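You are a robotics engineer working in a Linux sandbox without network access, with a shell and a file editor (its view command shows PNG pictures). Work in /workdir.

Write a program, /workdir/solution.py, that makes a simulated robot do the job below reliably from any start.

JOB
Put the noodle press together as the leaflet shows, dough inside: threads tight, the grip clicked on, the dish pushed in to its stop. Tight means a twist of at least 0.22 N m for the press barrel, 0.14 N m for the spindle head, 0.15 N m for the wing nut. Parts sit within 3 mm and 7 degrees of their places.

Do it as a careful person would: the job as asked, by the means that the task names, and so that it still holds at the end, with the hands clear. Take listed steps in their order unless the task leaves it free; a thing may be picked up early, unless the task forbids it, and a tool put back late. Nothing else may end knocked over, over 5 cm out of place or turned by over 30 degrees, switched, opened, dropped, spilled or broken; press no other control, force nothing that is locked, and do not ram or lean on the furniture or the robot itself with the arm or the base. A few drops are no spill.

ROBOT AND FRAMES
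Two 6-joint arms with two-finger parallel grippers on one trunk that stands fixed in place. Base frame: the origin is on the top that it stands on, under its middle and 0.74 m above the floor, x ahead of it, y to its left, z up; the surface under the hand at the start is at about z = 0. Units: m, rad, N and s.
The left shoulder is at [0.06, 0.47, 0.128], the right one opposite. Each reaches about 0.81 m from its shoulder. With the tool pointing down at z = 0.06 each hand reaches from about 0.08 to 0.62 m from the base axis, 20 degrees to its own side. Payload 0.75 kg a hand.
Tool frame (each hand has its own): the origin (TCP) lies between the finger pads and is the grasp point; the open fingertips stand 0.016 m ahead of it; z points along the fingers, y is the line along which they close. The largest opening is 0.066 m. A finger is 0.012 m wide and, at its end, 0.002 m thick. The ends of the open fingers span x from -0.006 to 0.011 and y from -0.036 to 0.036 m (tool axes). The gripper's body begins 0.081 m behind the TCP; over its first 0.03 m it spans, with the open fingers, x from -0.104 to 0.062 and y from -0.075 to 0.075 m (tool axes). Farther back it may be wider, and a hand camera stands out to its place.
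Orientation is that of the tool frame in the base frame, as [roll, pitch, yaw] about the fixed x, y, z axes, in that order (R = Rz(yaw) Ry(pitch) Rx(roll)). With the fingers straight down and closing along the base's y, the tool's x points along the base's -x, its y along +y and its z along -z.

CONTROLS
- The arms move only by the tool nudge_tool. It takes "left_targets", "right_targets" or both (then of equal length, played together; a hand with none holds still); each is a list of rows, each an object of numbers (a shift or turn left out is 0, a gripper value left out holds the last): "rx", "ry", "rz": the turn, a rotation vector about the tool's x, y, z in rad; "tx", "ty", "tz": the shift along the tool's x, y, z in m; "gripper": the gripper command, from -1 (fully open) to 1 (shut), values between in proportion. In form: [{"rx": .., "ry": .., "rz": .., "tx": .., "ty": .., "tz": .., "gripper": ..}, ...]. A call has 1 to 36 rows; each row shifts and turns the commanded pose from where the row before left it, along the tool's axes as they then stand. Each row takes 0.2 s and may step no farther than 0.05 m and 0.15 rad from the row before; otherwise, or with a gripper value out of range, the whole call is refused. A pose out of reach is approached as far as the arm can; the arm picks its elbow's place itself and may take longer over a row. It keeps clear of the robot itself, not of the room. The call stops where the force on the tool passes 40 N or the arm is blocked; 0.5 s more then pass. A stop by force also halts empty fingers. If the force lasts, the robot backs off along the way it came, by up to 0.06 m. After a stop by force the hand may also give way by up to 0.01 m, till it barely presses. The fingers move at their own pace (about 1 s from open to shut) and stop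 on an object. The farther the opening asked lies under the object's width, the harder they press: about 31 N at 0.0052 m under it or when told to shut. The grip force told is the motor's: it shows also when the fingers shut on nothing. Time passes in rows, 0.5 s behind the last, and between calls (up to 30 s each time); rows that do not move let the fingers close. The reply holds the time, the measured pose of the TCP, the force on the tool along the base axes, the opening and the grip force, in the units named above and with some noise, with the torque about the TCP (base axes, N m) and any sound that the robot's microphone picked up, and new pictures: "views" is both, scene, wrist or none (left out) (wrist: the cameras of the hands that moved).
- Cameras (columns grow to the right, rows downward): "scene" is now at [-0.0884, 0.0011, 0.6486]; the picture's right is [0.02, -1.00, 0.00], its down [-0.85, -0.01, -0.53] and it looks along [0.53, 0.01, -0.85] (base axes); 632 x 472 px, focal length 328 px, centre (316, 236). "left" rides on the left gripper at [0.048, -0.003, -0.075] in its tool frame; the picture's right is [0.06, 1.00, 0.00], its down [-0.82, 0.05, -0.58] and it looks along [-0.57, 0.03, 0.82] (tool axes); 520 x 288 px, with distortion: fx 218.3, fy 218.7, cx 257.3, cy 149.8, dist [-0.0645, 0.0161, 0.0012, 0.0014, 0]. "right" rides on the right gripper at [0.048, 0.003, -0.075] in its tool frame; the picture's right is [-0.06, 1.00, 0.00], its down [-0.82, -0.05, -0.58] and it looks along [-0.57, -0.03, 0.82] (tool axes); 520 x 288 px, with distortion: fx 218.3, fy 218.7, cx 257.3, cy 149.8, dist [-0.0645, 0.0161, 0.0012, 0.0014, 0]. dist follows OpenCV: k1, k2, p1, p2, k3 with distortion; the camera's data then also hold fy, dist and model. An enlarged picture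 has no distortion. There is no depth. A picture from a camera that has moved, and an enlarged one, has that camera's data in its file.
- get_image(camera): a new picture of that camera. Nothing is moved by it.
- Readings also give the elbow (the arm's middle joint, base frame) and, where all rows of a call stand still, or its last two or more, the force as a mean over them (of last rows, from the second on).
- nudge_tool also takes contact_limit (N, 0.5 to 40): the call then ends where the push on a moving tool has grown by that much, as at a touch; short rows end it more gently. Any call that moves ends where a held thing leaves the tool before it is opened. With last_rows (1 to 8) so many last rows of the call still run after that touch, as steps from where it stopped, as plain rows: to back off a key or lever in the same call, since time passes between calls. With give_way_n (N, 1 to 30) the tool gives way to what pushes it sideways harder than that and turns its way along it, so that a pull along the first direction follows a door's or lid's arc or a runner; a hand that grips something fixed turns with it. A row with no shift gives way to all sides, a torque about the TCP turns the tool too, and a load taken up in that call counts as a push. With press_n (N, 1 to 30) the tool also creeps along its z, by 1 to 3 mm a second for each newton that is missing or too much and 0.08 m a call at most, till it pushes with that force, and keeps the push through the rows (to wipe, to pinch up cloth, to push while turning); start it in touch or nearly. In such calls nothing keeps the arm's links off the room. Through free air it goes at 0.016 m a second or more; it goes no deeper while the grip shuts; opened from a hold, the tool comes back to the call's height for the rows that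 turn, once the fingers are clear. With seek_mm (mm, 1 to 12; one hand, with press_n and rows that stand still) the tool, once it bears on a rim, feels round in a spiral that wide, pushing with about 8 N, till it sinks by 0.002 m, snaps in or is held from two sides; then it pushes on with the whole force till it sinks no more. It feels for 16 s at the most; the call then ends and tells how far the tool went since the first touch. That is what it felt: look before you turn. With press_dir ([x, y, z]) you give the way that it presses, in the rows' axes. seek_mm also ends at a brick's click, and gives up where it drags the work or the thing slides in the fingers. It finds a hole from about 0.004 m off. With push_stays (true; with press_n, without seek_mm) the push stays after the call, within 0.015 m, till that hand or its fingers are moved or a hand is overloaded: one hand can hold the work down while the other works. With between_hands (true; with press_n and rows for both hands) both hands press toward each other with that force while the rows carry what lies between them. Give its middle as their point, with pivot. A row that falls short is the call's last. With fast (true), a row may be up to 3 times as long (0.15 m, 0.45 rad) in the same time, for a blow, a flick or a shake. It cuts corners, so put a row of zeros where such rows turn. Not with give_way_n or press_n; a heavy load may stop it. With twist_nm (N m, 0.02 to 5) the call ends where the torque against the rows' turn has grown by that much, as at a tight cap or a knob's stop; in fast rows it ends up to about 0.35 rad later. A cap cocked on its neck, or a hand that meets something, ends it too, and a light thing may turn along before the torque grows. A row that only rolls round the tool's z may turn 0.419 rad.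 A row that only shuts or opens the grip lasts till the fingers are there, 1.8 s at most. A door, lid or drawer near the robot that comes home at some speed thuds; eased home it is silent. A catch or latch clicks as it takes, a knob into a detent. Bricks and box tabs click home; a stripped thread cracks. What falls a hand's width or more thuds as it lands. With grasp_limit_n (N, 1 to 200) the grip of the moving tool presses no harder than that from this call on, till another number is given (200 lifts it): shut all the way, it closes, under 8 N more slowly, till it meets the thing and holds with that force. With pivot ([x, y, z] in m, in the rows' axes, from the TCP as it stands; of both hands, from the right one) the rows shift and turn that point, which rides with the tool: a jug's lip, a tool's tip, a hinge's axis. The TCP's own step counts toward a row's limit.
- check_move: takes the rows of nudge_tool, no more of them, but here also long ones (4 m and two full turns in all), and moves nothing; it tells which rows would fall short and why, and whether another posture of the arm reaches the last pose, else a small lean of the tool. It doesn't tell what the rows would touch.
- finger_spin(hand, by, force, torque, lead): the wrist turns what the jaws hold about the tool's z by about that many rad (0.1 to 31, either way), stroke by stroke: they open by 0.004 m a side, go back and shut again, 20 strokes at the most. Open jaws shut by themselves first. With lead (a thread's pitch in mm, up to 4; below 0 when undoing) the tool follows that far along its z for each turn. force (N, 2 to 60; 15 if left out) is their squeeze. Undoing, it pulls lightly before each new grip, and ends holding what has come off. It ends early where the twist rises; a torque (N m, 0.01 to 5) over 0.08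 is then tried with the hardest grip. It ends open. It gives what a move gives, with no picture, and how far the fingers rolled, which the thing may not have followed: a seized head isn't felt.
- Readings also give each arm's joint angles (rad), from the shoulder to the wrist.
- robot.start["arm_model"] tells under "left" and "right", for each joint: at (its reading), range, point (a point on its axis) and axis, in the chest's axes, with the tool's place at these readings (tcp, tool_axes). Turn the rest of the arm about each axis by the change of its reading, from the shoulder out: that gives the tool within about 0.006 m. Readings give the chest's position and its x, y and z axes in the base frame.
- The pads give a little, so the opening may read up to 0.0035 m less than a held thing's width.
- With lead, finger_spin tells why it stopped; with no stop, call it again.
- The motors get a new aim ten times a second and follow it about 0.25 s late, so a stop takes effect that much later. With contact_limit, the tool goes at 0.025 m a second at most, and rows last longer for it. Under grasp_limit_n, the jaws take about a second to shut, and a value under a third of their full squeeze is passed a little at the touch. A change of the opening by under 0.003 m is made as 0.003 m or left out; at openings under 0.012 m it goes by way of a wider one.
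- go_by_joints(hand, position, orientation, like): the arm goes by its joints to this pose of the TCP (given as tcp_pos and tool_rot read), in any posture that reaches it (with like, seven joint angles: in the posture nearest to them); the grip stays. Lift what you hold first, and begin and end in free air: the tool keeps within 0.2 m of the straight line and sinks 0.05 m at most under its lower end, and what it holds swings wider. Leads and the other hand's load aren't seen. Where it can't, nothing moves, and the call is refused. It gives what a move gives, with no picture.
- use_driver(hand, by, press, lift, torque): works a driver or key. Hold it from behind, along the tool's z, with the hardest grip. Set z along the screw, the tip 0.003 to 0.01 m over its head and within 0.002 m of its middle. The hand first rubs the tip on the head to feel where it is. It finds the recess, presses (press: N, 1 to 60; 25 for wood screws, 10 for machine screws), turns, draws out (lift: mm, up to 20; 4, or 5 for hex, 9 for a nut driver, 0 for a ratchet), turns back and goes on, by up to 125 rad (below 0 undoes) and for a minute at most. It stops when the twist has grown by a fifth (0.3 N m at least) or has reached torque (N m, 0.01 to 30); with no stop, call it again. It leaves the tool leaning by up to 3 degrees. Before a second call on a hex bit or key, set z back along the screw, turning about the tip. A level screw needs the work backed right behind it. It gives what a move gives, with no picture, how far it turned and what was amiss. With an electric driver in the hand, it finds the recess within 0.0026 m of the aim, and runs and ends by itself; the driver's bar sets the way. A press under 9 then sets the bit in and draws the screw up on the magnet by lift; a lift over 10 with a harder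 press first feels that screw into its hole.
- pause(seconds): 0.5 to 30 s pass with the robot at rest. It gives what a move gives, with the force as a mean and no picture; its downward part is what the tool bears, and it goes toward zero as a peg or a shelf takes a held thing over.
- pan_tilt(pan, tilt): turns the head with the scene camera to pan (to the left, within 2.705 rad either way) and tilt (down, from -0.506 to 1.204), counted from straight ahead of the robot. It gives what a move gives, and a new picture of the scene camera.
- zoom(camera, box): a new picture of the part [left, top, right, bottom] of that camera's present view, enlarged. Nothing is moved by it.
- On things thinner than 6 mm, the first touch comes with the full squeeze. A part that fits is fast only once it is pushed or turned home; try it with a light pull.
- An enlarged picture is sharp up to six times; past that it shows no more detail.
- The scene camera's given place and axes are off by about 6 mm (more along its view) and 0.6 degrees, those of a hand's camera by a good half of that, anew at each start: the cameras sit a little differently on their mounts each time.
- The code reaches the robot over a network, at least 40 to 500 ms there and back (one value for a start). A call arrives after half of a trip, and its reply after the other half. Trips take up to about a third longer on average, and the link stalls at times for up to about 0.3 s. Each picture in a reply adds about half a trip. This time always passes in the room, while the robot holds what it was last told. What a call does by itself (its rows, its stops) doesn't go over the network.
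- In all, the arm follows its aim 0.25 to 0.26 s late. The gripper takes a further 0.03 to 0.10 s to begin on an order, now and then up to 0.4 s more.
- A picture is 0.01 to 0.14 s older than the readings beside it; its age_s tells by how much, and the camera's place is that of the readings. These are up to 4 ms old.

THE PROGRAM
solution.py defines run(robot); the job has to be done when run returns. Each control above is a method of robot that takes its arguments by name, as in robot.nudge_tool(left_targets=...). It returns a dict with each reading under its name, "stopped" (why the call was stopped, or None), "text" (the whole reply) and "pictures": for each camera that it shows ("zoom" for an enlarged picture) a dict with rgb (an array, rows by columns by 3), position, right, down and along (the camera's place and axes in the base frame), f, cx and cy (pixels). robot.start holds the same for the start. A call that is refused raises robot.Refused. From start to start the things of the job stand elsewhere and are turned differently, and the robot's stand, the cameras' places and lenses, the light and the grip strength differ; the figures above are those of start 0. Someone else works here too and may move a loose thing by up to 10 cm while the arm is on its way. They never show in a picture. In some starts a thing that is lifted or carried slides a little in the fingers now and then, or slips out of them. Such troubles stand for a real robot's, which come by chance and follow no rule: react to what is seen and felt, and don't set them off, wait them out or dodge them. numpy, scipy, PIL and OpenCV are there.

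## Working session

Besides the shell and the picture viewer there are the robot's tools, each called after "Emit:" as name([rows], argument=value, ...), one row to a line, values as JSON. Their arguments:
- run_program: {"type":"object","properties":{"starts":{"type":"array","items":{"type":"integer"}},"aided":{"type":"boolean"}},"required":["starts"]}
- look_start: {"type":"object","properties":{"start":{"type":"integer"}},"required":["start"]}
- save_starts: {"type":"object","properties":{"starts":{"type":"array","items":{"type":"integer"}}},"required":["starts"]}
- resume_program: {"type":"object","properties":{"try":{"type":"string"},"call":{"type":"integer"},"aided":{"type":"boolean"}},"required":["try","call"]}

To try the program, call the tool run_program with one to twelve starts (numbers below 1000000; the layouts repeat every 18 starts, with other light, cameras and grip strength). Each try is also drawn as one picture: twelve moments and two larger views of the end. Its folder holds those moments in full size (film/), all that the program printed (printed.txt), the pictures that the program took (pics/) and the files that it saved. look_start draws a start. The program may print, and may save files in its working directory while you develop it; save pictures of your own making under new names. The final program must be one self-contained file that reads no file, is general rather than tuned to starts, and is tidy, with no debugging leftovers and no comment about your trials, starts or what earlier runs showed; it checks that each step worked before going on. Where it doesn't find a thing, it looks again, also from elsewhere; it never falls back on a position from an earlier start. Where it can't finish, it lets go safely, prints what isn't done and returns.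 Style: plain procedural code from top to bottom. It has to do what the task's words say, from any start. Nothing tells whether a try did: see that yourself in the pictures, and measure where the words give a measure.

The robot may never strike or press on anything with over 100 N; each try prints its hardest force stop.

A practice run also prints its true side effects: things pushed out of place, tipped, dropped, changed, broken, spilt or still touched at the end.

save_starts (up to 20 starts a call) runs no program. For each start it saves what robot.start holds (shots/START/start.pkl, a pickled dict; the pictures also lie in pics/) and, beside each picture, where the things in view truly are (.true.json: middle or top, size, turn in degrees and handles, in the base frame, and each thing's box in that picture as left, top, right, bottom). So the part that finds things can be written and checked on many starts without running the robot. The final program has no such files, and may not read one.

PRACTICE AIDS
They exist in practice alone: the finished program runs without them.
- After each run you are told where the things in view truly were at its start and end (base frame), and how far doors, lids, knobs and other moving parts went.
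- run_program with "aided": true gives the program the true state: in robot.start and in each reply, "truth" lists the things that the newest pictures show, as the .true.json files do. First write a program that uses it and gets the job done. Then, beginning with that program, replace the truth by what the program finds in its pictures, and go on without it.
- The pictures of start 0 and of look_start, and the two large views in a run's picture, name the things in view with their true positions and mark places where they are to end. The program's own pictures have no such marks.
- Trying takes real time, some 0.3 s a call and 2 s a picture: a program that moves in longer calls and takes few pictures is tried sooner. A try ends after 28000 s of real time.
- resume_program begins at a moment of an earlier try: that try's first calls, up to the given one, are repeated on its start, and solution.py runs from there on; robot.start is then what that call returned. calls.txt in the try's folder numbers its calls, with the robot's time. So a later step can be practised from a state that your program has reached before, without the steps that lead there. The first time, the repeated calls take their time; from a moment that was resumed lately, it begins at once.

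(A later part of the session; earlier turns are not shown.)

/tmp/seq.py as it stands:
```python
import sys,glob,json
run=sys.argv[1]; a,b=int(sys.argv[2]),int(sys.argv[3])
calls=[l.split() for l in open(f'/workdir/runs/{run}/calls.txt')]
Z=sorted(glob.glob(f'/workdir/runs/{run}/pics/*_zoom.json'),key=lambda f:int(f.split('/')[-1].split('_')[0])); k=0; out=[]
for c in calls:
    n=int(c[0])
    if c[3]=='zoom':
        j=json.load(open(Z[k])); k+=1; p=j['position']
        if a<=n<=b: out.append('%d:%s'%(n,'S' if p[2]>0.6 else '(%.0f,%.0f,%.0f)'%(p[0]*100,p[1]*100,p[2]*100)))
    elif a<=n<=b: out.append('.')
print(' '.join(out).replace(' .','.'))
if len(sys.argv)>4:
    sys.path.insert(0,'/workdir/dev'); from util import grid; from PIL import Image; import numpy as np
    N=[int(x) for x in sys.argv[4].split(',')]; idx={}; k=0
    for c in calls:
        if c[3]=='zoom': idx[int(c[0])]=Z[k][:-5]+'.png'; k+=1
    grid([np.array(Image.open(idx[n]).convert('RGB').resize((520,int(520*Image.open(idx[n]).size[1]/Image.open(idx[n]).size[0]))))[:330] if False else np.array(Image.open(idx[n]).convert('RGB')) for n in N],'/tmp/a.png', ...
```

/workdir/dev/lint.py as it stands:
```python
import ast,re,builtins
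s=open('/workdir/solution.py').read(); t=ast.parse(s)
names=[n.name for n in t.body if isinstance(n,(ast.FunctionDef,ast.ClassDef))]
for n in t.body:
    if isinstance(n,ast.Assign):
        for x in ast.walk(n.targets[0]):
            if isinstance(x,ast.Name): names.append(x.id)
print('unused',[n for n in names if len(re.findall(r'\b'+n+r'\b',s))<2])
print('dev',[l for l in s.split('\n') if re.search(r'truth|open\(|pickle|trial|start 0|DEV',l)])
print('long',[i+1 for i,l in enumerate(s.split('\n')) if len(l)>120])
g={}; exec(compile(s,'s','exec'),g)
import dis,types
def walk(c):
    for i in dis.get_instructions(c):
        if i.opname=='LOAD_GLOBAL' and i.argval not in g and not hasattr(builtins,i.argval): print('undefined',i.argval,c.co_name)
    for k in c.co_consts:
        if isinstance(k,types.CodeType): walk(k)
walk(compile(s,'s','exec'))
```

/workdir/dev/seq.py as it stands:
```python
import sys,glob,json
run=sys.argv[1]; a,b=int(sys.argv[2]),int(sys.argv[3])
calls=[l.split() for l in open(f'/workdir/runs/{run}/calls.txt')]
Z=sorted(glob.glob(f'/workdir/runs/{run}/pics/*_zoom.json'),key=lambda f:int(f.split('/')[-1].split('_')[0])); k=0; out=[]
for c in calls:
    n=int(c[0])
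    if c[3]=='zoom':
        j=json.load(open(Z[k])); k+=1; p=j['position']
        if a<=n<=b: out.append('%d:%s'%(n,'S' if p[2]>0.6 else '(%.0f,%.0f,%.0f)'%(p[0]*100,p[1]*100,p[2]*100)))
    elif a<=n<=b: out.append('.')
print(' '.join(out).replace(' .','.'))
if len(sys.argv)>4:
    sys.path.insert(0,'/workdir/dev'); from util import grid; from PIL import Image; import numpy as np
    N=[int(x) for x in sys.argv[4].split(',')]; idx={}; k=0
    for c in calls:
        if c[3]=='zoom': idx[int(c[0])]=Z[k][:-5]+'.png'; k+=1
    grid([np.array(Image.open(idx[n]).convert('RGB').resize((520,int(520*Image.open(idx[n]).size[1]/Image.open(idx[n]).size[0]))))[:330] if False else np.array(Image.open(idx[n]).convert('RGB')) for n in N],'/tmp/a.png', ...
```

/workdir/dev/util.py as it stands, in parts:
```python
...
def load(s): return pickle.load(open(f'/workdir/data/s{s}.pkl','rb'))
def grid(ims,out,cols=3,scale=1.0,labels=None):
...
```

Emit:
run_program(starts=[85,86,87,88,89,90,91,92,93,94,95,96])

```text
start 85: the program ran to its end; ended at 1091 s after 550 calls; force stops 0; side effects: none; picture: runs/053_start85/film.png
truly, at the start (base frame, m): noodle press stand middle [0.385, 0.093, 0.028], turned -97.0 degrees; noodle die middle [0.234, 0.002, 0.005], turned 30.0 degrees; dough roll middle [0.372, 0.261, 0.027], turned 125.0 degrees; crank middle [0.312, -0.124, 0.029], turned -116.0 degrees; noodle dish middle [0.417, -0.29, 0.018], turned 70.0 degrees; press barrel middle [0.291, 0.355, 0.046], turned 86.0 degrees; spindle head middle [0.415, 0.354, 0.037], turned -64.0 degrees; wing nut middle [0.19, -0.159, 0.009], turned 107.0 degrees; crank grip middle [0.192, -0.084, 0.011], turned -155.0 degrees; blue prep board middle [0.348,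 -0.21, 0.008], turned -90.0 degrees; noodle press leaflet middle [0.593, 0.075, 0.133], turned -90.0 degrees; beige prep board middle [0.351, 0.35, 0.004], turned -94.0 degrees
truly, at the end (base frame, m): noodle press stand middle [0.284, 0.057, 0.028], turned -93.0 degrees; noodle die middle [0.306, 0.055, 0.057], turned -136.0 degrees; dough roll middle [0.306, 0.056, 0.081], turned 167.0 degrees; crank middle [0.313, 0.082, 0.174], turned 74.0 degrees; noodle dish middle [0.282, 0.057, 0.018], turned -94.0 degrees; press barrel middle [0.306, 0.056, 0.082], turned 33.0 degrees; spindle head middle [0.306, 0.056, 0.143], turned 75.0 degrees; wing nut middle [0.306, 0.056, 0.183], turned 58.0 degrees; crank grip middle [0.322, 0.11, 0.189], turned -51.0 degrees; napkin middle [0.343, 0.653, 0.019], its own corners [[0.338, 0.667, 0.001], [0.279, 0.582, 0.001], [0.434, 0.616, 0.001], [0.398, 0.78, -0.017]], 23% lying open; beige prep board middle [0.351, 0.35, 0.004], turned -94.0 degrees; blue prep board middle [0.351, -0.209, 0.008], turned -91.0 degrees
The noodle press is put together.

start 86: the program ran to its end; ended at 1133 s after 630 calls; force stops 0; side effects: none; picture: runs/053_start86/film.png
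truly, at the start (base frame, m): noodle press stand middle [0.375, -0.035, 0.028], turned -106.0 degrees; noodle die middle [0.163, 0.118, 0.005], turned 33.0 degrees; dough roll middle [0.316, 0.33, 0.027], turned 72.0 degrees; crank middle [0.324, -0.22, 0.022], turned 110.0 degrees; noodle dish middle [0.422, -0.438, 0.018], turned 79.0 degrees; press barrel middle [0.298, 0.153, 0.036], turned 19.0 degrees; spindle head middle [0.397, 0.205, 0.037], turned 175.0 degrees; wing nut middle [0.192, -0.001, 0.009], turned -67.0 degrees; crank grip middle [0.187, -0.2, 0.011], turned 156.0 degrees; beige prep board middle [0.346, 0.21, 0.004], turned -90.0 degrees; blue prep board middle [0.35, -0.384, 0.008], turned -83.0 degrees; noodle press leaflet middle [0.593, -0.075, 0.133], turned -90.0 degrees; napkin middle [0.343, 0.503, 0.019], its own corners [[0.338, 0.517, 0.001], [0.279, 0.432, 0.001], [0.434, 0.466, 0.001], [0.398, 0.63, -0.017]], 23% lying open
truly, at the end (base frame, m): noodle press stand middle [0.311, -0.066, 0.028], turned -103.0 degrees; dough roll middle [0.332, -0.072, 0.081], turned -22.0 degrees; crank middle [0.324, -0.098, 0.174], turned -109.0 degrees; noodle dish middle [0.309, -0.067, 0.018], turned 76.0 degrees; press barrel middle [0.332, -0.072, 0.082], turned 52.0 degrees; spindle head middle [0.332, -0.072, 0.143], turned 161.0 degrees; wing nut middle [0.332, -0.072, 0.183], turned 67.0 degrees; crank grip middle [0.314, -0.125, 0.189], turned 125.0 degrees; napkin middle [0.343, 0.503, 0.019], its own corners [[0.338, 0.517, 0.001], [0.279, 0.432, 0.001], [0.434, 0.466, 0.001], [0.398, 0.63, -0.017]], 23% lying open; blue prep board middle [0.35, -0.384, 0.008], turned -83.0 degrees; beige prep board middle [0.346, 0.21,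 0.004], turned -90.0 degrees
The noodle press is put together.

start 87: the program ran to its end; ended at 1666 s after 771 calls; force stops 0; side effects: none; picture: runs/053_start87/film.png
truly, at the start (base frame, m): noodle press stand middle [0.427, 0.025, 0.028], turned -106.0 degrees; noodle die middle [0.268, 0.042, 0.005], turned -146.0 degrees; dough roll middle [0.338, 0.196, 0.024], turned 87.0 degrees; crank middle [0.336, -0.082, 0.01], turned 4.0 degrees; noodle dish middle [0.433, -0.388, 0.018], turned 26.0 degrees; press barrel middle [0.379, 0.323, 0.036], turned -7.0 degrees; spindle head middle [0.457, 0.341, 0.037], turned 174.0 degrees; wing nut middle [0.236, -0.4, 0.009], turned -180.0 degrees; crank grip middle [0.24, -0.217, 0.011], turned -171.0 degrees; blue prep board middle [0.403, -0.261, 0.008], turned -93.0 degrees; beige prep board middle [0.401, 0.345, 0.004], turned -94.0 degrees; noodle press leaflet middle [0.645, 0.019, 0.133], turned -89.0 degrees
truly, at the end (base frame, m): noodle press stand middle [0.291, 0.057, 0.028], turned -101.0 degrees; noodle die middle [0.312, 0.052, 0.057], turned -121.0 degrees; dough roll middle [0.312, 0.054, 0.081], turned -34.0 degrees; crank middle [0.335, 0.069, 0.174], turned 35.0 degrees; noodle dish middle [0.29, 0.057, 0.018], turned -101.0 degrees; press barrel middle [0.313, 0.053, 0.082], turned 154.0 degrees; spindle head middle [0.313, 0.053, 0.143], turned -145.0 degrees; wing nut middle [0.313, 0.053, 0.183], turned 67.0 degrees; crank grip middle [0.359, 0.085, 0.189], turned 134.0 degrees; napkin middle [0.393, 0.603, 0.019], its own corners [[0.388, 0.617, 0.001], [0.329, 0.532, 0.001], [0.484, 0.566, 0.001], [0.448, 0.73, -0.017]], 23% lying open; beige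 prep board middle [0.401, 0.345, 0.004], turned -94.0 degrees; blue prep board middle [0.403, -0.261, 0.008], turned -93.0 degrees
the die: stopped in row 7 (left hand): the held thing left the tool; the commanded pose is now the measured one
the head: stopped in row 7 (left hand): the held thing left the tool; the commanded pose is now the measured one
the head: stopped in row 8 (left hand): the held thing left the tool; the commanded pose is now the measured one
the grip: stopped in row 7 (right hand): the held thing left the tool; the commanded pose is now the measured one
the dish: stopped in row 7 (right hand): the held thing left the tool; the commanded pose is now the measured one
The noodle press is put together.

start 88: the program ran to its end; ended at 1102 s after 584 calls; force stops 0; side effects: none; picture: runs/053_start88/film.png
truly, at the start (base frame, m): noodle press stand middle [0.357, 0.08, 0.028], turned -60.0 degrees; noodle die middle [0.399, 0.434, 0.013], turned -79.0 degrees; dough roll middle [0.218, 0.412, 0.023], turned 41.0 degrees; crank middle [0.193, -0.136, 0.023], turned 144.0 degrees; noodle dish middle [0.374, -0.373, 0.018], turned 70.0 degrees; press barrel middle [0.287, 0.303, 0.036], turned -178.0 degrees; spindle head middle [0.398, 0.315, 0.049], turned 90.0 degrees; wing nut middle [0.414, -0.172, 0.016], turned -90.0 degrees; crank grip middle [0.229, 0.057, 0.011], turned -54.0 degrees; noodle press leaflet middle [0.592, 0.056, 0.133], turned -87.0 degrees; blue prep board middle [0.322, -0.253, 0.008], turned -90.0 degrees; beige prep board middle [0.348, 0.36, 0.004], turned -90.0 degrees
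truly, at the end (base frame, m): noodle press stand middle [0.22, 0.006, 0.028], turned -57.0 degrees; noodle die middle [0.239, 0.019, 0.057], turned 69.0 degrees; dough roll middle [0.238, 0.019, 0.081], turned 94.0 degrees; crank middle [0.263, 0.032, 0.174], turned 29.0 degrees; noodle dish middle [0.219, 0.006, 0.018], turned -57.0 degrees; press barrel middle [0.239, 0.018, 0.082], turned -7.0 degrees; spindle head middle [0.239, 0.018, 0.143], turned 30.0 degrees; wing nut middle [0.239, 0.018, 0.183], turned 94.0 degrees; crank grip middle [0.288, 0.046, 0.189], turned 143.0 degrees; napkin middle [0.344, 0.653, 0.019], its own corners [[0.339, 0.667, 0.001], [0.279, 0.582, 0.001], [0.434, 0.616, 0.001], [0.398, 0.78, -0.017]], 23% lying open; beige prep board middle [0.348, 0.36, 0.004], turned -90.0 degrees; blue prep board middle [0.322, -0.253, 0.008], turned -90.0 degrees
the die: the stand is not where it was
The noodle press is put together.

start 89: the program ran to its end; ended at 1087 s after 620 calls; force stops 0; side effects: none; picture: runs/053_start89/film.png
truly, at the start (base frame, m): noodle press stand middle [0.384, 0.048, 0.028], turned 88.0 degrees; noodle die middle [0.287, 0.235, 0.013], turned -23.0 degrees; dough roll middle [0.109, 0.225, 0.019], turned 5.0 degrees; crank middle [0.206, -0.205, 0.025], turned -133.0 degrees; noodle dish middle [0.228, -0.36, 0.018], turned -156.0 degrees; press barrel middle [0.335, 0.406, 0.036], turned 124.0 degrees; spindle head middle [0.407, 0.312, 0.049], turned 91.0 degrees; wing nut middle [0.219, 0.01, 0.009], turned 112.0 degrees; crank grip middle [0.364, -0.378, 0.019], turned -44.0 degrees; blue prep board middle [0.304, -0.253, 0.008], turned -110.0 degrees; noodle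 press leaflet middle [0.591, 0.097, 0.133], turned -89.0 degrees; beige prep board middle [0.356, 0.356, 0.004], turned -89.0 degrees
truly, at the end (base frame, m): noodle press stand middle [0.229, 0.01, 0.028], turned 81.0 degrees; noodle die middle [0.207, 0.013, 0.057], turned 179.0 degrees; crank middle [0.193, -0.01, 0.174], turned -122.0 degrees; noodle dish middle [0.232, 0.011, 0.018], turned 81.0 degrees; press barrel middle [0.207, 0.014, 0.082], turned 76.0 degrees; spindle head middle [0.207, 0.014, 0.143], turned -121.0 degrees; wing nut middle [0.207, 0.014, 0.183], turned -66.0 degrees; crank grip middle [0.177, -0.035, 0.189], turned -26.0 degrees; napkin middle [0.343, 0.653, 0.019], its own corners [[0.338, 0.667, 0.001], [0.279, 0.582, 0.001], [0.434, 0.616, 0.001], [0.398, 0.78, -0.017]], 23% lying open; beige prep board middle [0.356, 0.356, 0.004], turned -89.0 degrees; blue prep board middle [0.304, -0.253, 0.008], turned -110.0 degrees
the die: stopped in row 7 (left hand): the held thing left the tool; the commanded pose is now the measured one
the dough: the dough is not where it was
The noodle press is put together.

start 90: the program ran to its end; ended at 1275 s after 559 calls; force stops 0; side effects: none; picture: runs/053_start90/film.png
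truly, at the start (base frame, m): noodle press stand middle [0.419, -0.041, 0.028], turned -96.0 degrees; noodle die middle [0.396, 0.175, 0.013], turned 13.0 degrees; dough roll middle [0.338, 0.42, 0.027], turned 34.0 degrees; crank middle [0.376, -0.182, 0.025], turned -9.0 degrees; noodle dish middle [0.542, -0.417, 0.01], turned 153.0 degrees; press barrel middle [0.342, 0.291, 0.046], turned 86.0 degrees; spindle head middle [0.434, 0.331, 0.037], turned 147.0 degrees; wing nut middle [0.574, -0.302, 0.009], turned -91.0 degrees; crank grip middle [0.23, -0.18, 0.015], turned 140.0 degrees; beige prep board middle [0.402, 0.286, 0.004], turned -94.0 degrees; blue prep board middle [0.339, -0.323, 0.008], turned -86.0 degrees; noodle press leaflet middle [0.639, -0.028, 0.133], turned -90.0 degrees
truly, at the end (base frame, m): noodle press stand middle [0.243, -0.027, 0.028], turned -105.0 degrees; noodle die middle [0.264, -0.033, 0.057], turned 79.0 degrees; dough roll middle [0.265, -0.032, 0.081], turned 143.0 degrees; crank middle [0.245, -0.053, 0.174], turned -134.0 degrees; noodle dish middle [0.242, -0.025, 0.018], turned 75.0 degrees; press barrel middle [0.265, -0.033, 0.082], turned -57.0 degrees; spindle head middle [0.265, -0.033, 0.143], turned 48.0 degrees; wing nut middle [0.265, -0.033, 0.182], turned 179.0 degrees; crank grip middle [0.225, -0.074, 0.189], turned -180.0 degrees; napkin middle [0.393, 0.553, 0.019], its own corners [[0.388, 0.567, 0.001], [0.329, 0.482, 0.001], [0.484, 0.516, 0.001], [0.448, 0.68, -0.017]], 23% lying open; blue prep board middle [0.339, -0.323, 0.008], turned -86.0 degrees; beige prep board middle [0.402, 0.287, 0.004], turned -94.0 degrees
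The noodle press is put together.

start 91: the program ran to its end; ended at 1085 s after 587 calls; force stops 0; side effects: none; picture: runs/053_start91/film.png
truly, at the start (base frame, m): noodle press stand middle [0.321, 0.013, 0.028], turned -84.0 degrees; noodle die middle [0.372, 0.355, 0.013], turned 10.0 degrees; dough roll middle [0.107, 0.249, 0.019], turned 68.0 degrees; crank middle [0.293, 0.148, 0.022], turned 60.0 degrees; noodle dish middle [0.229, -0.415, 0.016], turned -13.0 degrees; press barrel middle [0.287, 0.362, 0.036], turned -41.0 degrees; spindle head middle [0.349, 0.272, 0.049], turned 87.0 degrees; wing nut middle [0.347, -0.108, 0.016], turned 146.0 degrees; crank grip middle [0.215, -0.107, 0.016], turned 49.0 degrees; blue prep board middle [0.267, -0.251, 0.008], turned -87.0 degrees; noodle press leaflet middle [0.548, 0.038, 0.133], turned -89.0 degrees; beige prep board middle [0.302, 0.32, 0.004], turned -93.0 degrees
truly, at the end (base frame, m): noodle press stand middle [0.245, 0.031, 0.028], turned -87.0 degrees; noodle die middle [0.266, 0.032, 0.057], turned 173.0 degrees; crank middle [0.279, 0.057, 0.174], turned 62.0 degrees; noodle dish middle [0.243, 0.032, 0.018], turned -88.0 degrees; press barrel middle [0.267, 0.032, 0.082], turned 94.0 degrees; spindle head middle [0.267, 0.032, 0.143], turned 64.0 degrees; wing nut middle [0.267, 0.032, 0.183], turned 162.0 degrees; crank grip middle [0.293, 0.082, 0.189], turned 119.0 degrees; napkin middle [0.293, 0.603, 0.019], its own corners [[0.288, 0.617, 0.001], [0.229, 0.532, 0.001], [0.384, 0.566, 0.001], [0.348, 0.73, -0.017]], 23% lying open; beige prep board middle [0.302, 0.32, 0.004], turned -93.0 degrees; blue prep board middle [0.266, -0.251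, 0.008], turned -86.0 degrees
the crank: the crank is not where it was
The noodle press is put together.

start 92: the program ran to its end; ended at 1341 s after 604 calls; force stops 0; side effects: none; picture: runs/053_start92/film.png
truly, at the start (base frame, m): noodle press stand middle [0.392, 0.032, 0.028], turned -95.0 degrees; noodle die middle [0.213, 0.285, 0.009], turned 72.0 degrees; dough roll middle [0.352, 0.182, 0.019], turned 10.0 degrees; crank middle [0.197, 0.177, 0.017], turned -143.0 degrees; noodle dish middle [0.305, -0.345, 0.018], turned -163.0 degrees; press barrel middle [0.348, 0.416, 0.036], turned -118.0 degrees; spindle head middle [0.396, 0.32, 0.049], turned 88.0 degrees; wing nut middle [0.379, -0.141, 0.017], turned 172.0 degrees; crank grip middle [0.196, -0.102, 0.011], turned 135.0 degrees; blue prep board middle [0.355, -0.205, 0.008], turned -94.0 degrees; beige prep board middle [0.348, 0.367, 0.004], turned -92.0 degrees; noodle press leaflet middle [0.6, 0.089, 0.133], turned -90.0 degrees
truly, at the end (base frame, m): noodle press stand middle [0.266, 0.043, 0.028], turned -88.0 degrees; dough roll middle [0.289, 0.043, 0.081], turned -122.0 degrees; crank middle [0.303, 0.067, 0.174], turned 57.0 degrees; noodle dish middle [0.265, 0.043, 0.018], turned 92.0 degrees; press barrel middle [0.288, 0.044, 0.082], turned -158.0 degrees; spindle head middle [0.288, 0.044, 0.143], turned -121.0 degrees; wing nut middle [0.288, 0.044, 0.182], turned 152.0 degrees; crank grip middle [0.319, 0.092, 0.189], turned -58.0 degrees; napkin middle [0.344, 0.653, 0.019], its own corners [[0.339, 0.667, 0.001], [0.279, 0.582, 0.001], [0.434, 0.616, 0.001], [0.398, 0.78, -0.017]], 23% lying open; beige prep board middle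 [0.348, 0.367, 0.004], turned -92.0 degrees; blue prep board middle [0.354, -0.205, 0.008], turned -93.0 degrees
The noodle press is put together.

start 93: the program ran to its end; ended at 1210 s after 625 calls; force stops 0; side effects: none; picture: runs/053_start93/film.png
truly, at the start (base frame, m): noodle press stand middle [0.384, -0.098, 0.028], turned -72.0 degrees; noodle die middle [0.155, 0.337, 0.005], turned 101.0 degrees; dough roll middle [0.286, 0.121, 0.027], turned -132.0 degrees; crank middle [0.252, -0.279, 0.028], turned 170.0 degrees; noodle dish middle [0.274, -0.362, 0.018], turned -90.0 degrees; press barrel middle [0.293, 0.212, 0.046], turned 85.0 degrees; spindle head middle [0.375, 0.215, 0.037], turned -157.0 degrees; wing nut middle [0.402, -0.572, 0.009], turned -121.0 degrees; crank grip middle [0.484, -0.386, 0.011], turned -78.0 degrees; beige prep board middle [0.353, 0.207, 0.004], turned -95.0 degrees; blue prep board middle [0.335, -0.35, 0.008], turned -89.0 degrees; noodle press leaflet middle [0.593, -0.075, 0.133], turned -90.0 degrees
truly, at the end (base frame, m): noodle press stand middle [0.284, -0.047, 0.028], turned -74.0 degrees; dough roll middle [0.306, -0.042, 0.081], turned -127.0 degrees; crank middle [0.298, -0.068, 0.174], turned -104.0 degrees; noodle dish middle [0.282, -0.047, 0.018], turned 106.0 degrees; press barrel middle [0.305, -0.041, 0.082], turned -169.0 degrees; spindle head middle [0.305, -0.041, 0.143], turned 77.0 degrees; wing nut middle [0.305, -0.041, 0.183], turned 72.0 degrees; crank grip middle [0.292, -0.096, 0.189], turned -138.0 degrees; napkin middle [0.344, 0.503, 0.019], its own corners [[0.339, 0.517, 0.001], [0.279, 0.432, 0.001], [0.434, 0.466, 0.001], [0.398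, 0.63, -0.017]], 23% lying open; blue prep board middle [0.331, -0.346, 0.008], turned -87.0 degrees; beige prep board middle [0.353, 0.207, 0.004], turned -95.0 degrees
the die: the stand is not where it was
the die: stopped in row 7 (left hand): the held thing left the tool; the commanded pose is now the measured one
the crank: stopped in row 7 (right hand): the held thing left the tool; the commanded pose is now the measured one
The noodle press is put together.

start 94: the program ran to its end; ended at 1135 s after 670 calls; force stops 0; side effects: none; picture: runs/053_start94/film.png
truly, at the start (base frame, m): noodle press stand middle [0.304, -0.152, 0.028], turned -58.0 degrees; noodle die middle [0.099, 0.022, 0.005], turned -39.0 degrees; dough roll middle [0.122, 0.283, 0.019], turned -143.0 degrees; crank middle [0.2, -0.385, 0.033], turned 26.0 degrees; noodle dish middle [0.256, -0.528, 0.018], turned 151.0 degrees; press barrel middle [0.324, 0.222, 0.036], turned -156.0 degrees; spindle head middle [0.37, 0.142, 0.037], turned 73.0 degrees; wing nut middle [0.355, -0.288, 0.016], turned 154.0 degrees; crank grip middle [0.417, -0.457, 0.011], turned -9.0 degrees; beige prep board middle [0.311, 0.17, 0.004], turned -92.0 degrees; blue prep board middle [0.278, -0.424, 0.008], turned -82.0 degrees; noodle press leaflet middle [0.55, -0.092, 0.133], turned -89.0 degrees
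truly, at the end (base frame, m): noodle press stand middle [0.229, -0.091, 0.028], turned -51.0 degrees; crank middle [0.258, -0.102, 0.174], turned -65.0 degrees; noodle dish middle [0.227, -0.092, 0.018], turned -51.0 degrees; press barrel middle [0.246, -0.077, 0.082], turned 90.0 degrees; spindle head middle [0.246, -0.077, 0.143], turned 26.0 degrees; wing nut middle [0.246, -0.077, 0.182], turned 76.0 degrees; crank grip middle [0.27, -0.128, 0.189], turned -39.0 degrees; napkin middle [0.294, 0.453, 0.019], its own corners [[0.289, 0.467, 0.001], [0.229, 0.382, 0.001], [0.384, 0.416, 0.001], [0.348, 0.58, -0.017]], 23% lying open; blue prep board middle [0.279, -0.424, 0.008], turned -83.0 degrees; beige prep board middle [0.311, 0.17, 0.004], turned -92.0 degrees
the die: stopped in row 7 (left hand): the held thing left the tool; the commanded pose is now the measured one
the crank: stopped in row 7 (right hand): the held thing left the tool; the commanded pose is now the measured one
The noodle press is put together.

start 95: the program ran to its end; ended at 1152 s after 588 calls; force stops 0; side effects: none; picture: runs/053_start95/film.png
truly, at the start (base frame, m): noodle press stand middle [0.427, -0.063, 0.028], turned 66.0 degrees; noodle die middle [0.61, 0.185, 0.005], turned 82.0 degrees; dough roll middle [0.276, 0.34, 0.027], turned 58.0 degrees; crank middle [0.508, -0.282, 0.01], turned -91.0 degrees; noodle dish middle [0.281, -0.381, 0.018], turned 63.0 degrees; press barrel middle [0.382, 0.165, 0.036], turned 10.0 degrees; spindle head middle [0.369, 0.248, 0.037], turned -11.0 degrees; wing nut middle [0.452, -0.431, 0.016], turned -103.0 degrees; crank grip middle [0.393, -0.212, 0.019], turned 68.0 degrees; beige prep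 board middle [0.349, 0.216, 0.004], turned -93.0 degrees; blue prep board middle [0.365, -0.311, 0.008], turned -90.0 degrees; noodle press leaflet middle [0.643, -0.075, 0.133], turned -90.0 degrees; napkin middle [0.393, 0.503, 0.019], its own corners [[0.388, 0.517, 0.001], [0.329, 0.432, 0.001], [0.484, 0.466, 0.001], [0.448, 0.63, -0.017]], 23% lying open
truly, at the end (base frame, m): noodle press stand middle [0.248, -0.028, 0.028], turned 60.0 degrees; noodle die middle [0.23, -0.017, 0.057], turned 108.0 degrees; dough roll middle [0.229, -0.017, 0.081], turned 159.0 degrees; crank middle [0.202, -0.024, 0.174], turned -166.0 degrees; noodle dish middle [0.251, -0.028, 0.018], turned 60.0 degrees; press barrel middle [0.229, -0.017, 0.082], turned 47.0 degrees; spindle head middle [0.229, -0.017, 0.143], turned 16.0 degrees; wing nut middle [0.229, -0.017, 0.182], turned -179.0 degrees; crank grip middle [0.174, -0.031, 0.189], turned -22.0 degrees; napkin middle [0.393, 0.503, 0.019], its own corners [[0.388, 0.517, 0.001], [0.329, 0.432, 0.001], [0.484, 0.466, 0.001], [0.448, 0.63, -0.017]], 23% lying open; blue prep board middle [0.373, -0.311, 0.008], turned -88.0 degrees; beige prep board middle [0.349, 0.216, 0.004], turned -93.0 degrees
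The noodle press is put together.

start 96: the program ran to its end; ended at 1145 s after 604 calls; force stops 0; side effects: none; picture: runs/053_start96/film.png
truly, at the start (base frame, m): noodle press stand middle [0.426, 0.102, 0.028], turned -89.0 degrees; noodle die middle [0.243, 0.32, 0.005], turned -81.0 degrees; dough roll middle [0.376, 0.226, 0.027], turned 51.0 degrees; crank middle [0.293, -0.06, 0.01], turned -174.0 degrees; noodle dish middle [0.286, -0.376, 0.018], turned 63.0 degrees; press barrel middle [0.352, 0.357, 0.046], turned 90.0 degrees; spindle head middle [0.437, 0.365, 0.037], turned 27.0 degrees; wing nut middle [0.228, -0.267, 0.008], turned -18.0 degrees; crank grip middle [0.524, -0.103, 0.011], turned -152.0 degrees; beige prep board middle [0.412, 0.356, 0.004], turned -90.0 degrees; blue prep board middle [0.361, -0.237, 0.008], turned -93.0 degrees; noodle press leaflet middle [0.643, 0.075, 0.133], turned -90.0 degrees
truly, at the end (base frame, m): noodle press stand middle [0.297, 0.062, 0.028], turned -88.0 degrees; dough roll middle [0.32, 0.064, 0.081], turned -105.0 degrees; crank middle [0.32, 0.09, 0.174], turned 86.0 degrees; noodle dish middle [0.295, 0.062, 0.018], turned -88.0 degrees; press barrel middle [0.319, 0.063, 0.082], turned 62.0 degrees; spindle head middle [0.319, 0.063, 0.143], turned 178.0 degrees; wing nut middle [0.319, 0.063, 0.183], turned 164.0 degrees; crank grip middle [0.322, 0.119, 0.189], turned -61.0 degrees; napkin middle [0.394, 0.653, 0.019], its own corners [[0.389, 0.667, 0.001], [0.329, 0.582, 0.001], [0.484, 0.616, 0.001], [0.448, 0.78, -0.017]], 23% lying open; beige prep board middle [0.412, 0.356, 0.004], turned -90.0 degrees; blue prep board middle [0.364, -0.233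, 0.008], turned -93.0 degrees
The noodle press is put together.
```

```bash
cd /workdir; cmp solution.py old/final053.py && echo same; cat > /tmp/ends.py <<'EOF'
import sys,glob,json,numpy as np
sys.path.insert(0,'/workdir/dev'); from util import grid; from PIL import Image
ims=[];lab=[]
for s in range(85,97):
    run=f'053_start{s}'
    Z=sorted(glob.glob(f'/workdir/runs/{run}/pics/*_zoom.json'),key=lambda f:int(f.split('/')[-1].split('_')[0]))
    S=[f for f in Z if json.load(open(f))['position'][2]>0.6]
    f=[f for f in S if json.load(open(f))['f']>900][-1]
    ims.append(np.array(Image.open(f[:-5]+'.png').convert('RGB'))); lab.append(str(s))
grid(ims,'/tmp/a.png',4,0.55,labels=lab)
EOF
python /tmp/ends.py; for s in 89 91 94; do python dev/seq.py 053_start$s 40 260; done
```

```text
same
.. 42:(18,-1,16). 44:(18,-1,12)..... 50:(18,-1,13). 52:(18,22,12)...... 59:(18,22,15).. 62:(36,9,21). 64:(36,9,16)............. 78:(20,5,20). 80:S 81:S... 85:(28,19,17). 87:(28,19,13)...... 94:S 95:S 96:S 97:S 98:S.. 101:(24,23,17). 103:(23,23,13)... 107:(23,23,13). 109:(24,4,16)... 113:(24,4,15)... 117:(24,4,15). 119:(24,4,15)... 123:(24,4,18). 125:S 126:S.. 129:(33,45,20). 131:(34,44,16)... 135:(35,42,16).. 138:(28,8,10)... 142:(28,8,10) 143:S. 145:(28,8,10) 146:S........ 155:(28,8,8)... 159:(30,10,10)... 163:(20,-4,26). 165:(20,-3,22)........ 174:(24,-2,18)........ 183:(24,-2,17).............. 198:(16,3,18).. 201:S 202:S... 206:(15,23,18). 208:(15,24,14) 209:(15,24,14)... 213:S 214:S 215:S 216:S 217:S... 221:(13,25,18). 223:(14,25,15).... 228:(13,25,15). 230:(16,-1,25)... 234:(16,-1,25) 235:(16,-1,25)........ 244:(16,-1,22).... 249:S 250:S 251:S 252:S... 256:(36,31,17). 258:(36,31,14)..
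. 41:(26,7,16). 43:(26,7,12)... 47:(26,8,12). 49:(52,35,12)...... 56:(52,35,15).... 61:(36,10,19). 63:(36,9,15)........... 75:(27,11,19). 77:S 78:S 79:S 80:S.. 83:(39,40,17). 85:(39,40,13)... 89:(39,40,14).. 92:(24,-0,16)... 96:(24,-0,16).. 99:(24,-0,15)..... 105:(24,-0,15)... 109:(24,-0,18). 111:S 112:S... 116:(30,32,19). 118:(29,33,16).... 123:(27,34,17). 125:(29,12,10)... 129:(29,12,10) 130:S.. 133:(29,12,10) 134:S.... 139:(29,12,8)... 143:(30,15,10)... 147:(27,-2,25). 149:(27,-2,21)....... 157:(30,-0,17)...... 164:(30,-0,18).............. 179:(23,5,18).. 182:S 183:S.. 186:(6,26,18). 188:(6,26,14)... 192:(7,26,15). 194:(22,1,25)... 198:(22,2,24)... 202:(22,2,24)..... 208:(22,2,21).... 213:S 214:S 215:S 216:S.. 219:(36,32,18). 221:(36,32,14)... 225:(36,32,14). 227:(29,7,23).. 230:(29,7,23).. 233:(29,7,22)........ 242:(29,7,21)... 246:(29,7,24)... 250:(27,-2,24). 252:(27,-2,22)....... 260:(30,0,20)
.. 42:(29,-17,20). 44:(28,-18,16)............. 58:(21,-10,20). 60:S 61:S... 65:(9,2,16). 67:(8,2,13)..... 73:(8,1,13).... 78:S 79:S 80:S... 84:(13,9,16). 86:(12,9,13)... 90:(11,9,13).. 93:(27,-9,17)... 97:(26,-9,16). 99:(27,-9,16)..... 105:(27,-9,15)... 109:(26,-8,19). 111:S 112:S... 116:(33,19,19). 118:(32,21,15)... 122:(32,22,16). 124:(28,2,11). 126:(28,1,10) 127:S... 131:(28,1,10) 132:S........ 141:(28,1,8)... 145:(29,4,10)... 149:(28,-5,25). 151:(28,-5,21)...... 158:(25,-3,18)........ 167:(25,-3,18)........................... 195:(25,-12,18).. 198:S 199:S.. 202:(10,26,19). 204:(11,27,15)... 208:(12,28,16). 210:(25,-7,26)... 214:(24,-8,25). 216:(24,-7,25)....... 224:(24,-7,22)..... 230:S 231:S 232:S 233:S... 237:(30,16,19). 239:(30,16,15)... 243:(30,16,15). 245:(29,-1,10)... 249:(29,-1,9)... 253:(29,-1,9).... 258:(29,-1,8)..
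```

View /tmp/a.png

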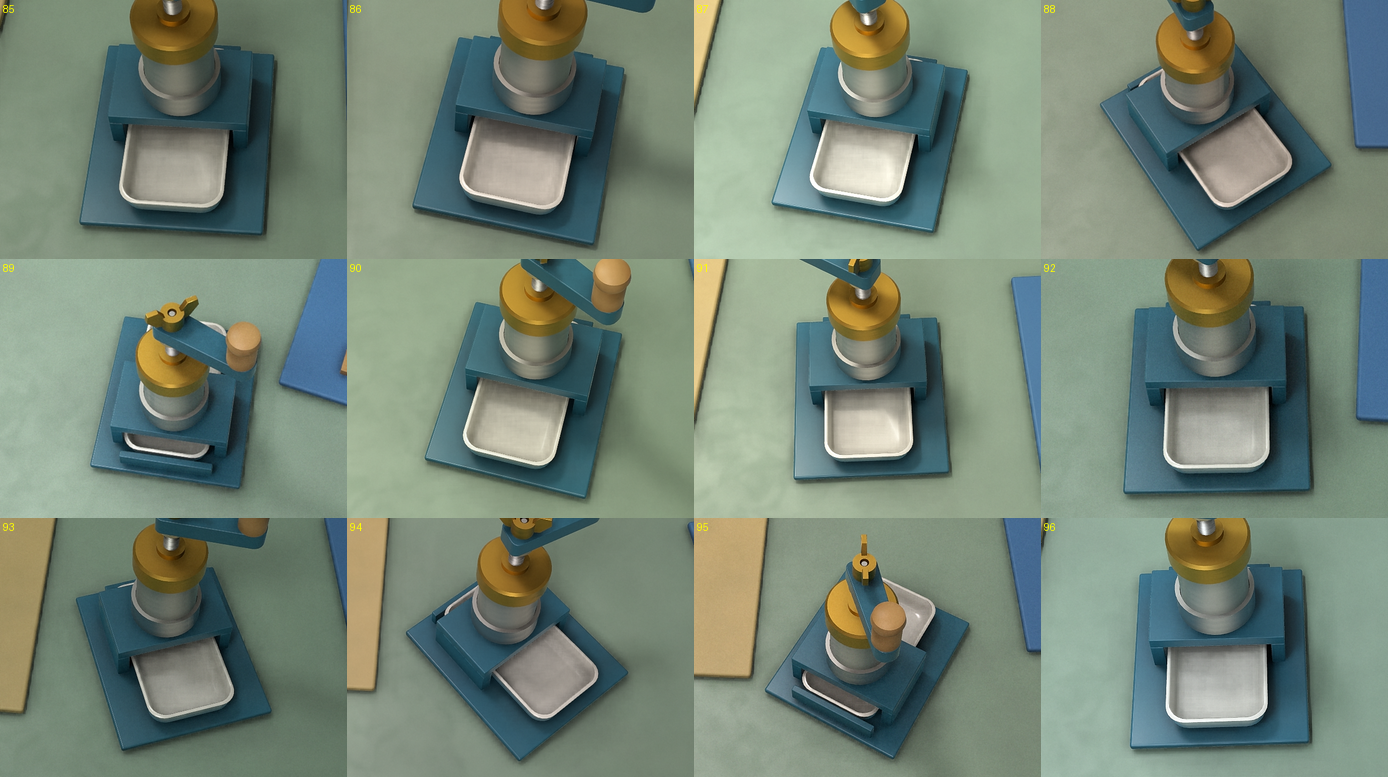

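```bash
cd /workdir && cmp solution.py old/final053.py && echo same && python dev/lint.py; wc -l solution.py; cat dev/seq.py; python dev/seq.py 053_start89 0 0 249,250 && cp /tmp/a.png /tmp/s89.png; python dev/seq.py 053_start91 0 0 213,214 && cp /tmp/a.png /tmp/s91.png; python dev/seq.py 053_start94 0 0 109,230,231 && cp /tmp/a.png /tmp/s94.png; ls -la /tmp/s89.png /tmp/s91.png /tmp/s94.png
```

```text
same
unused ['run']
dev []
long []
2352 solution.py
import sys,glob,json
run=sys.argv[1]; a,b=int(sys.argv[2]),int(sys.argv[3])
calls=[l.split() for l in open(f'/workdir/runs/{run}/calls.txt')]
Z=sorted(glob.glob(f'/workdir/runs/{run}/pics/*_zoom.json'),key=lambda f:int(f.split('/')[-1].split('_')[0])); k=0; out=[]
for c in calls:
    n=int(c[0])
    if c[3]=='zoom':
        j=json.load(open(Z[k])); k+=1; p=j['position']
        if a<=n<=b: out.append('%d:%s'%(n,'S' if p[2]>0.6 else '(%.0f,%.0f,%.0f)'%(p[0]*100,p[1]*100,p[2]*100)))
    elif a<=n<=b: out.append('.')
print(' '.join(out).replace(' .','.'))
if len(sys.argv)>4:
    sys.path.insert(0,'/workdir/dev'); from util import grid; from PIL import Image; import numpy as np
    N=[int(x) for x in sys.argv[4].split(',')]; idx={}; k=0
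    for c in calls:
        if c[3]=='zoom': idx[int(c[0])]=Z[k][:-5]+'.png'; k+=1
    grid([np.array(Image.open(idx[n]).convert('RGB').resize((520,int(520*Image.open(idx[n]).size[1]/Image.open(idx[n]).size[0]))))[:330] if False else np.array(Image.open(idx[n]).convert('RGB')) for n in N],'/tmp/a.png',3,float(sys.argv[5]) if len(sys.argv)>5 else 0.8,labels=[str(n) for n in N])



-rw-r--r-- 1 agent agent 517037 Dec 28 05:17 /tmp/s89.png
-rw-r--r-- 1 agent agent 453472 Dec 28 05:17 /tmp/s91.png
-rw-r--r-- 1 agent agent 544233 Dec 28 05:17 /tmp/s94.png
```

View /tmp/s89.png

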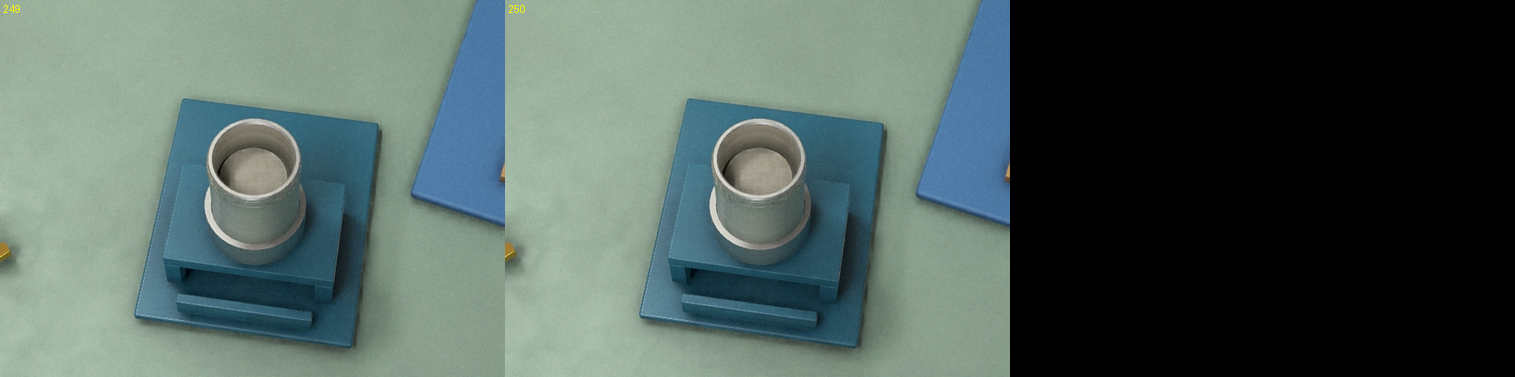

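View /tmp/s91.png

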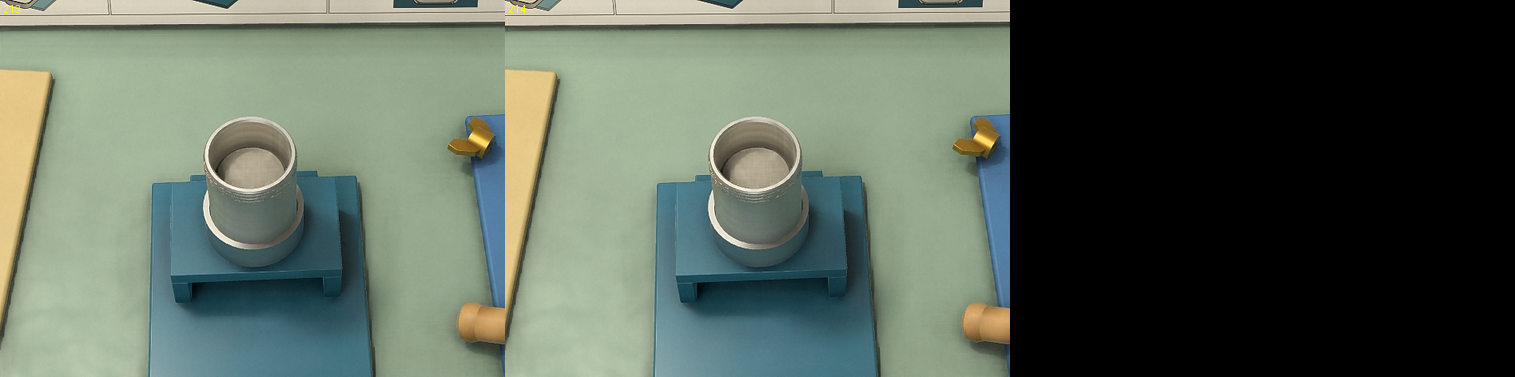

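View /tmp/s94.png

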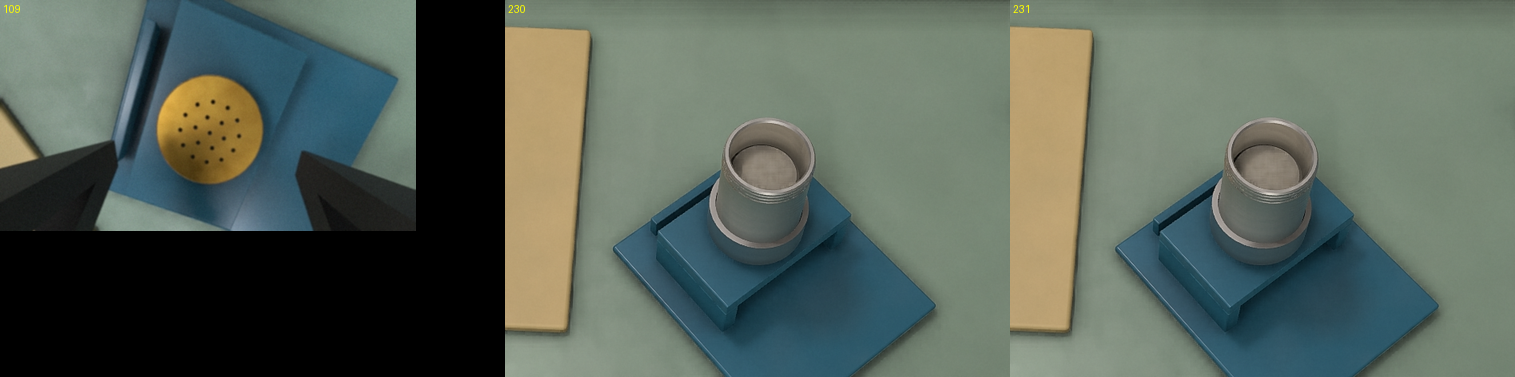

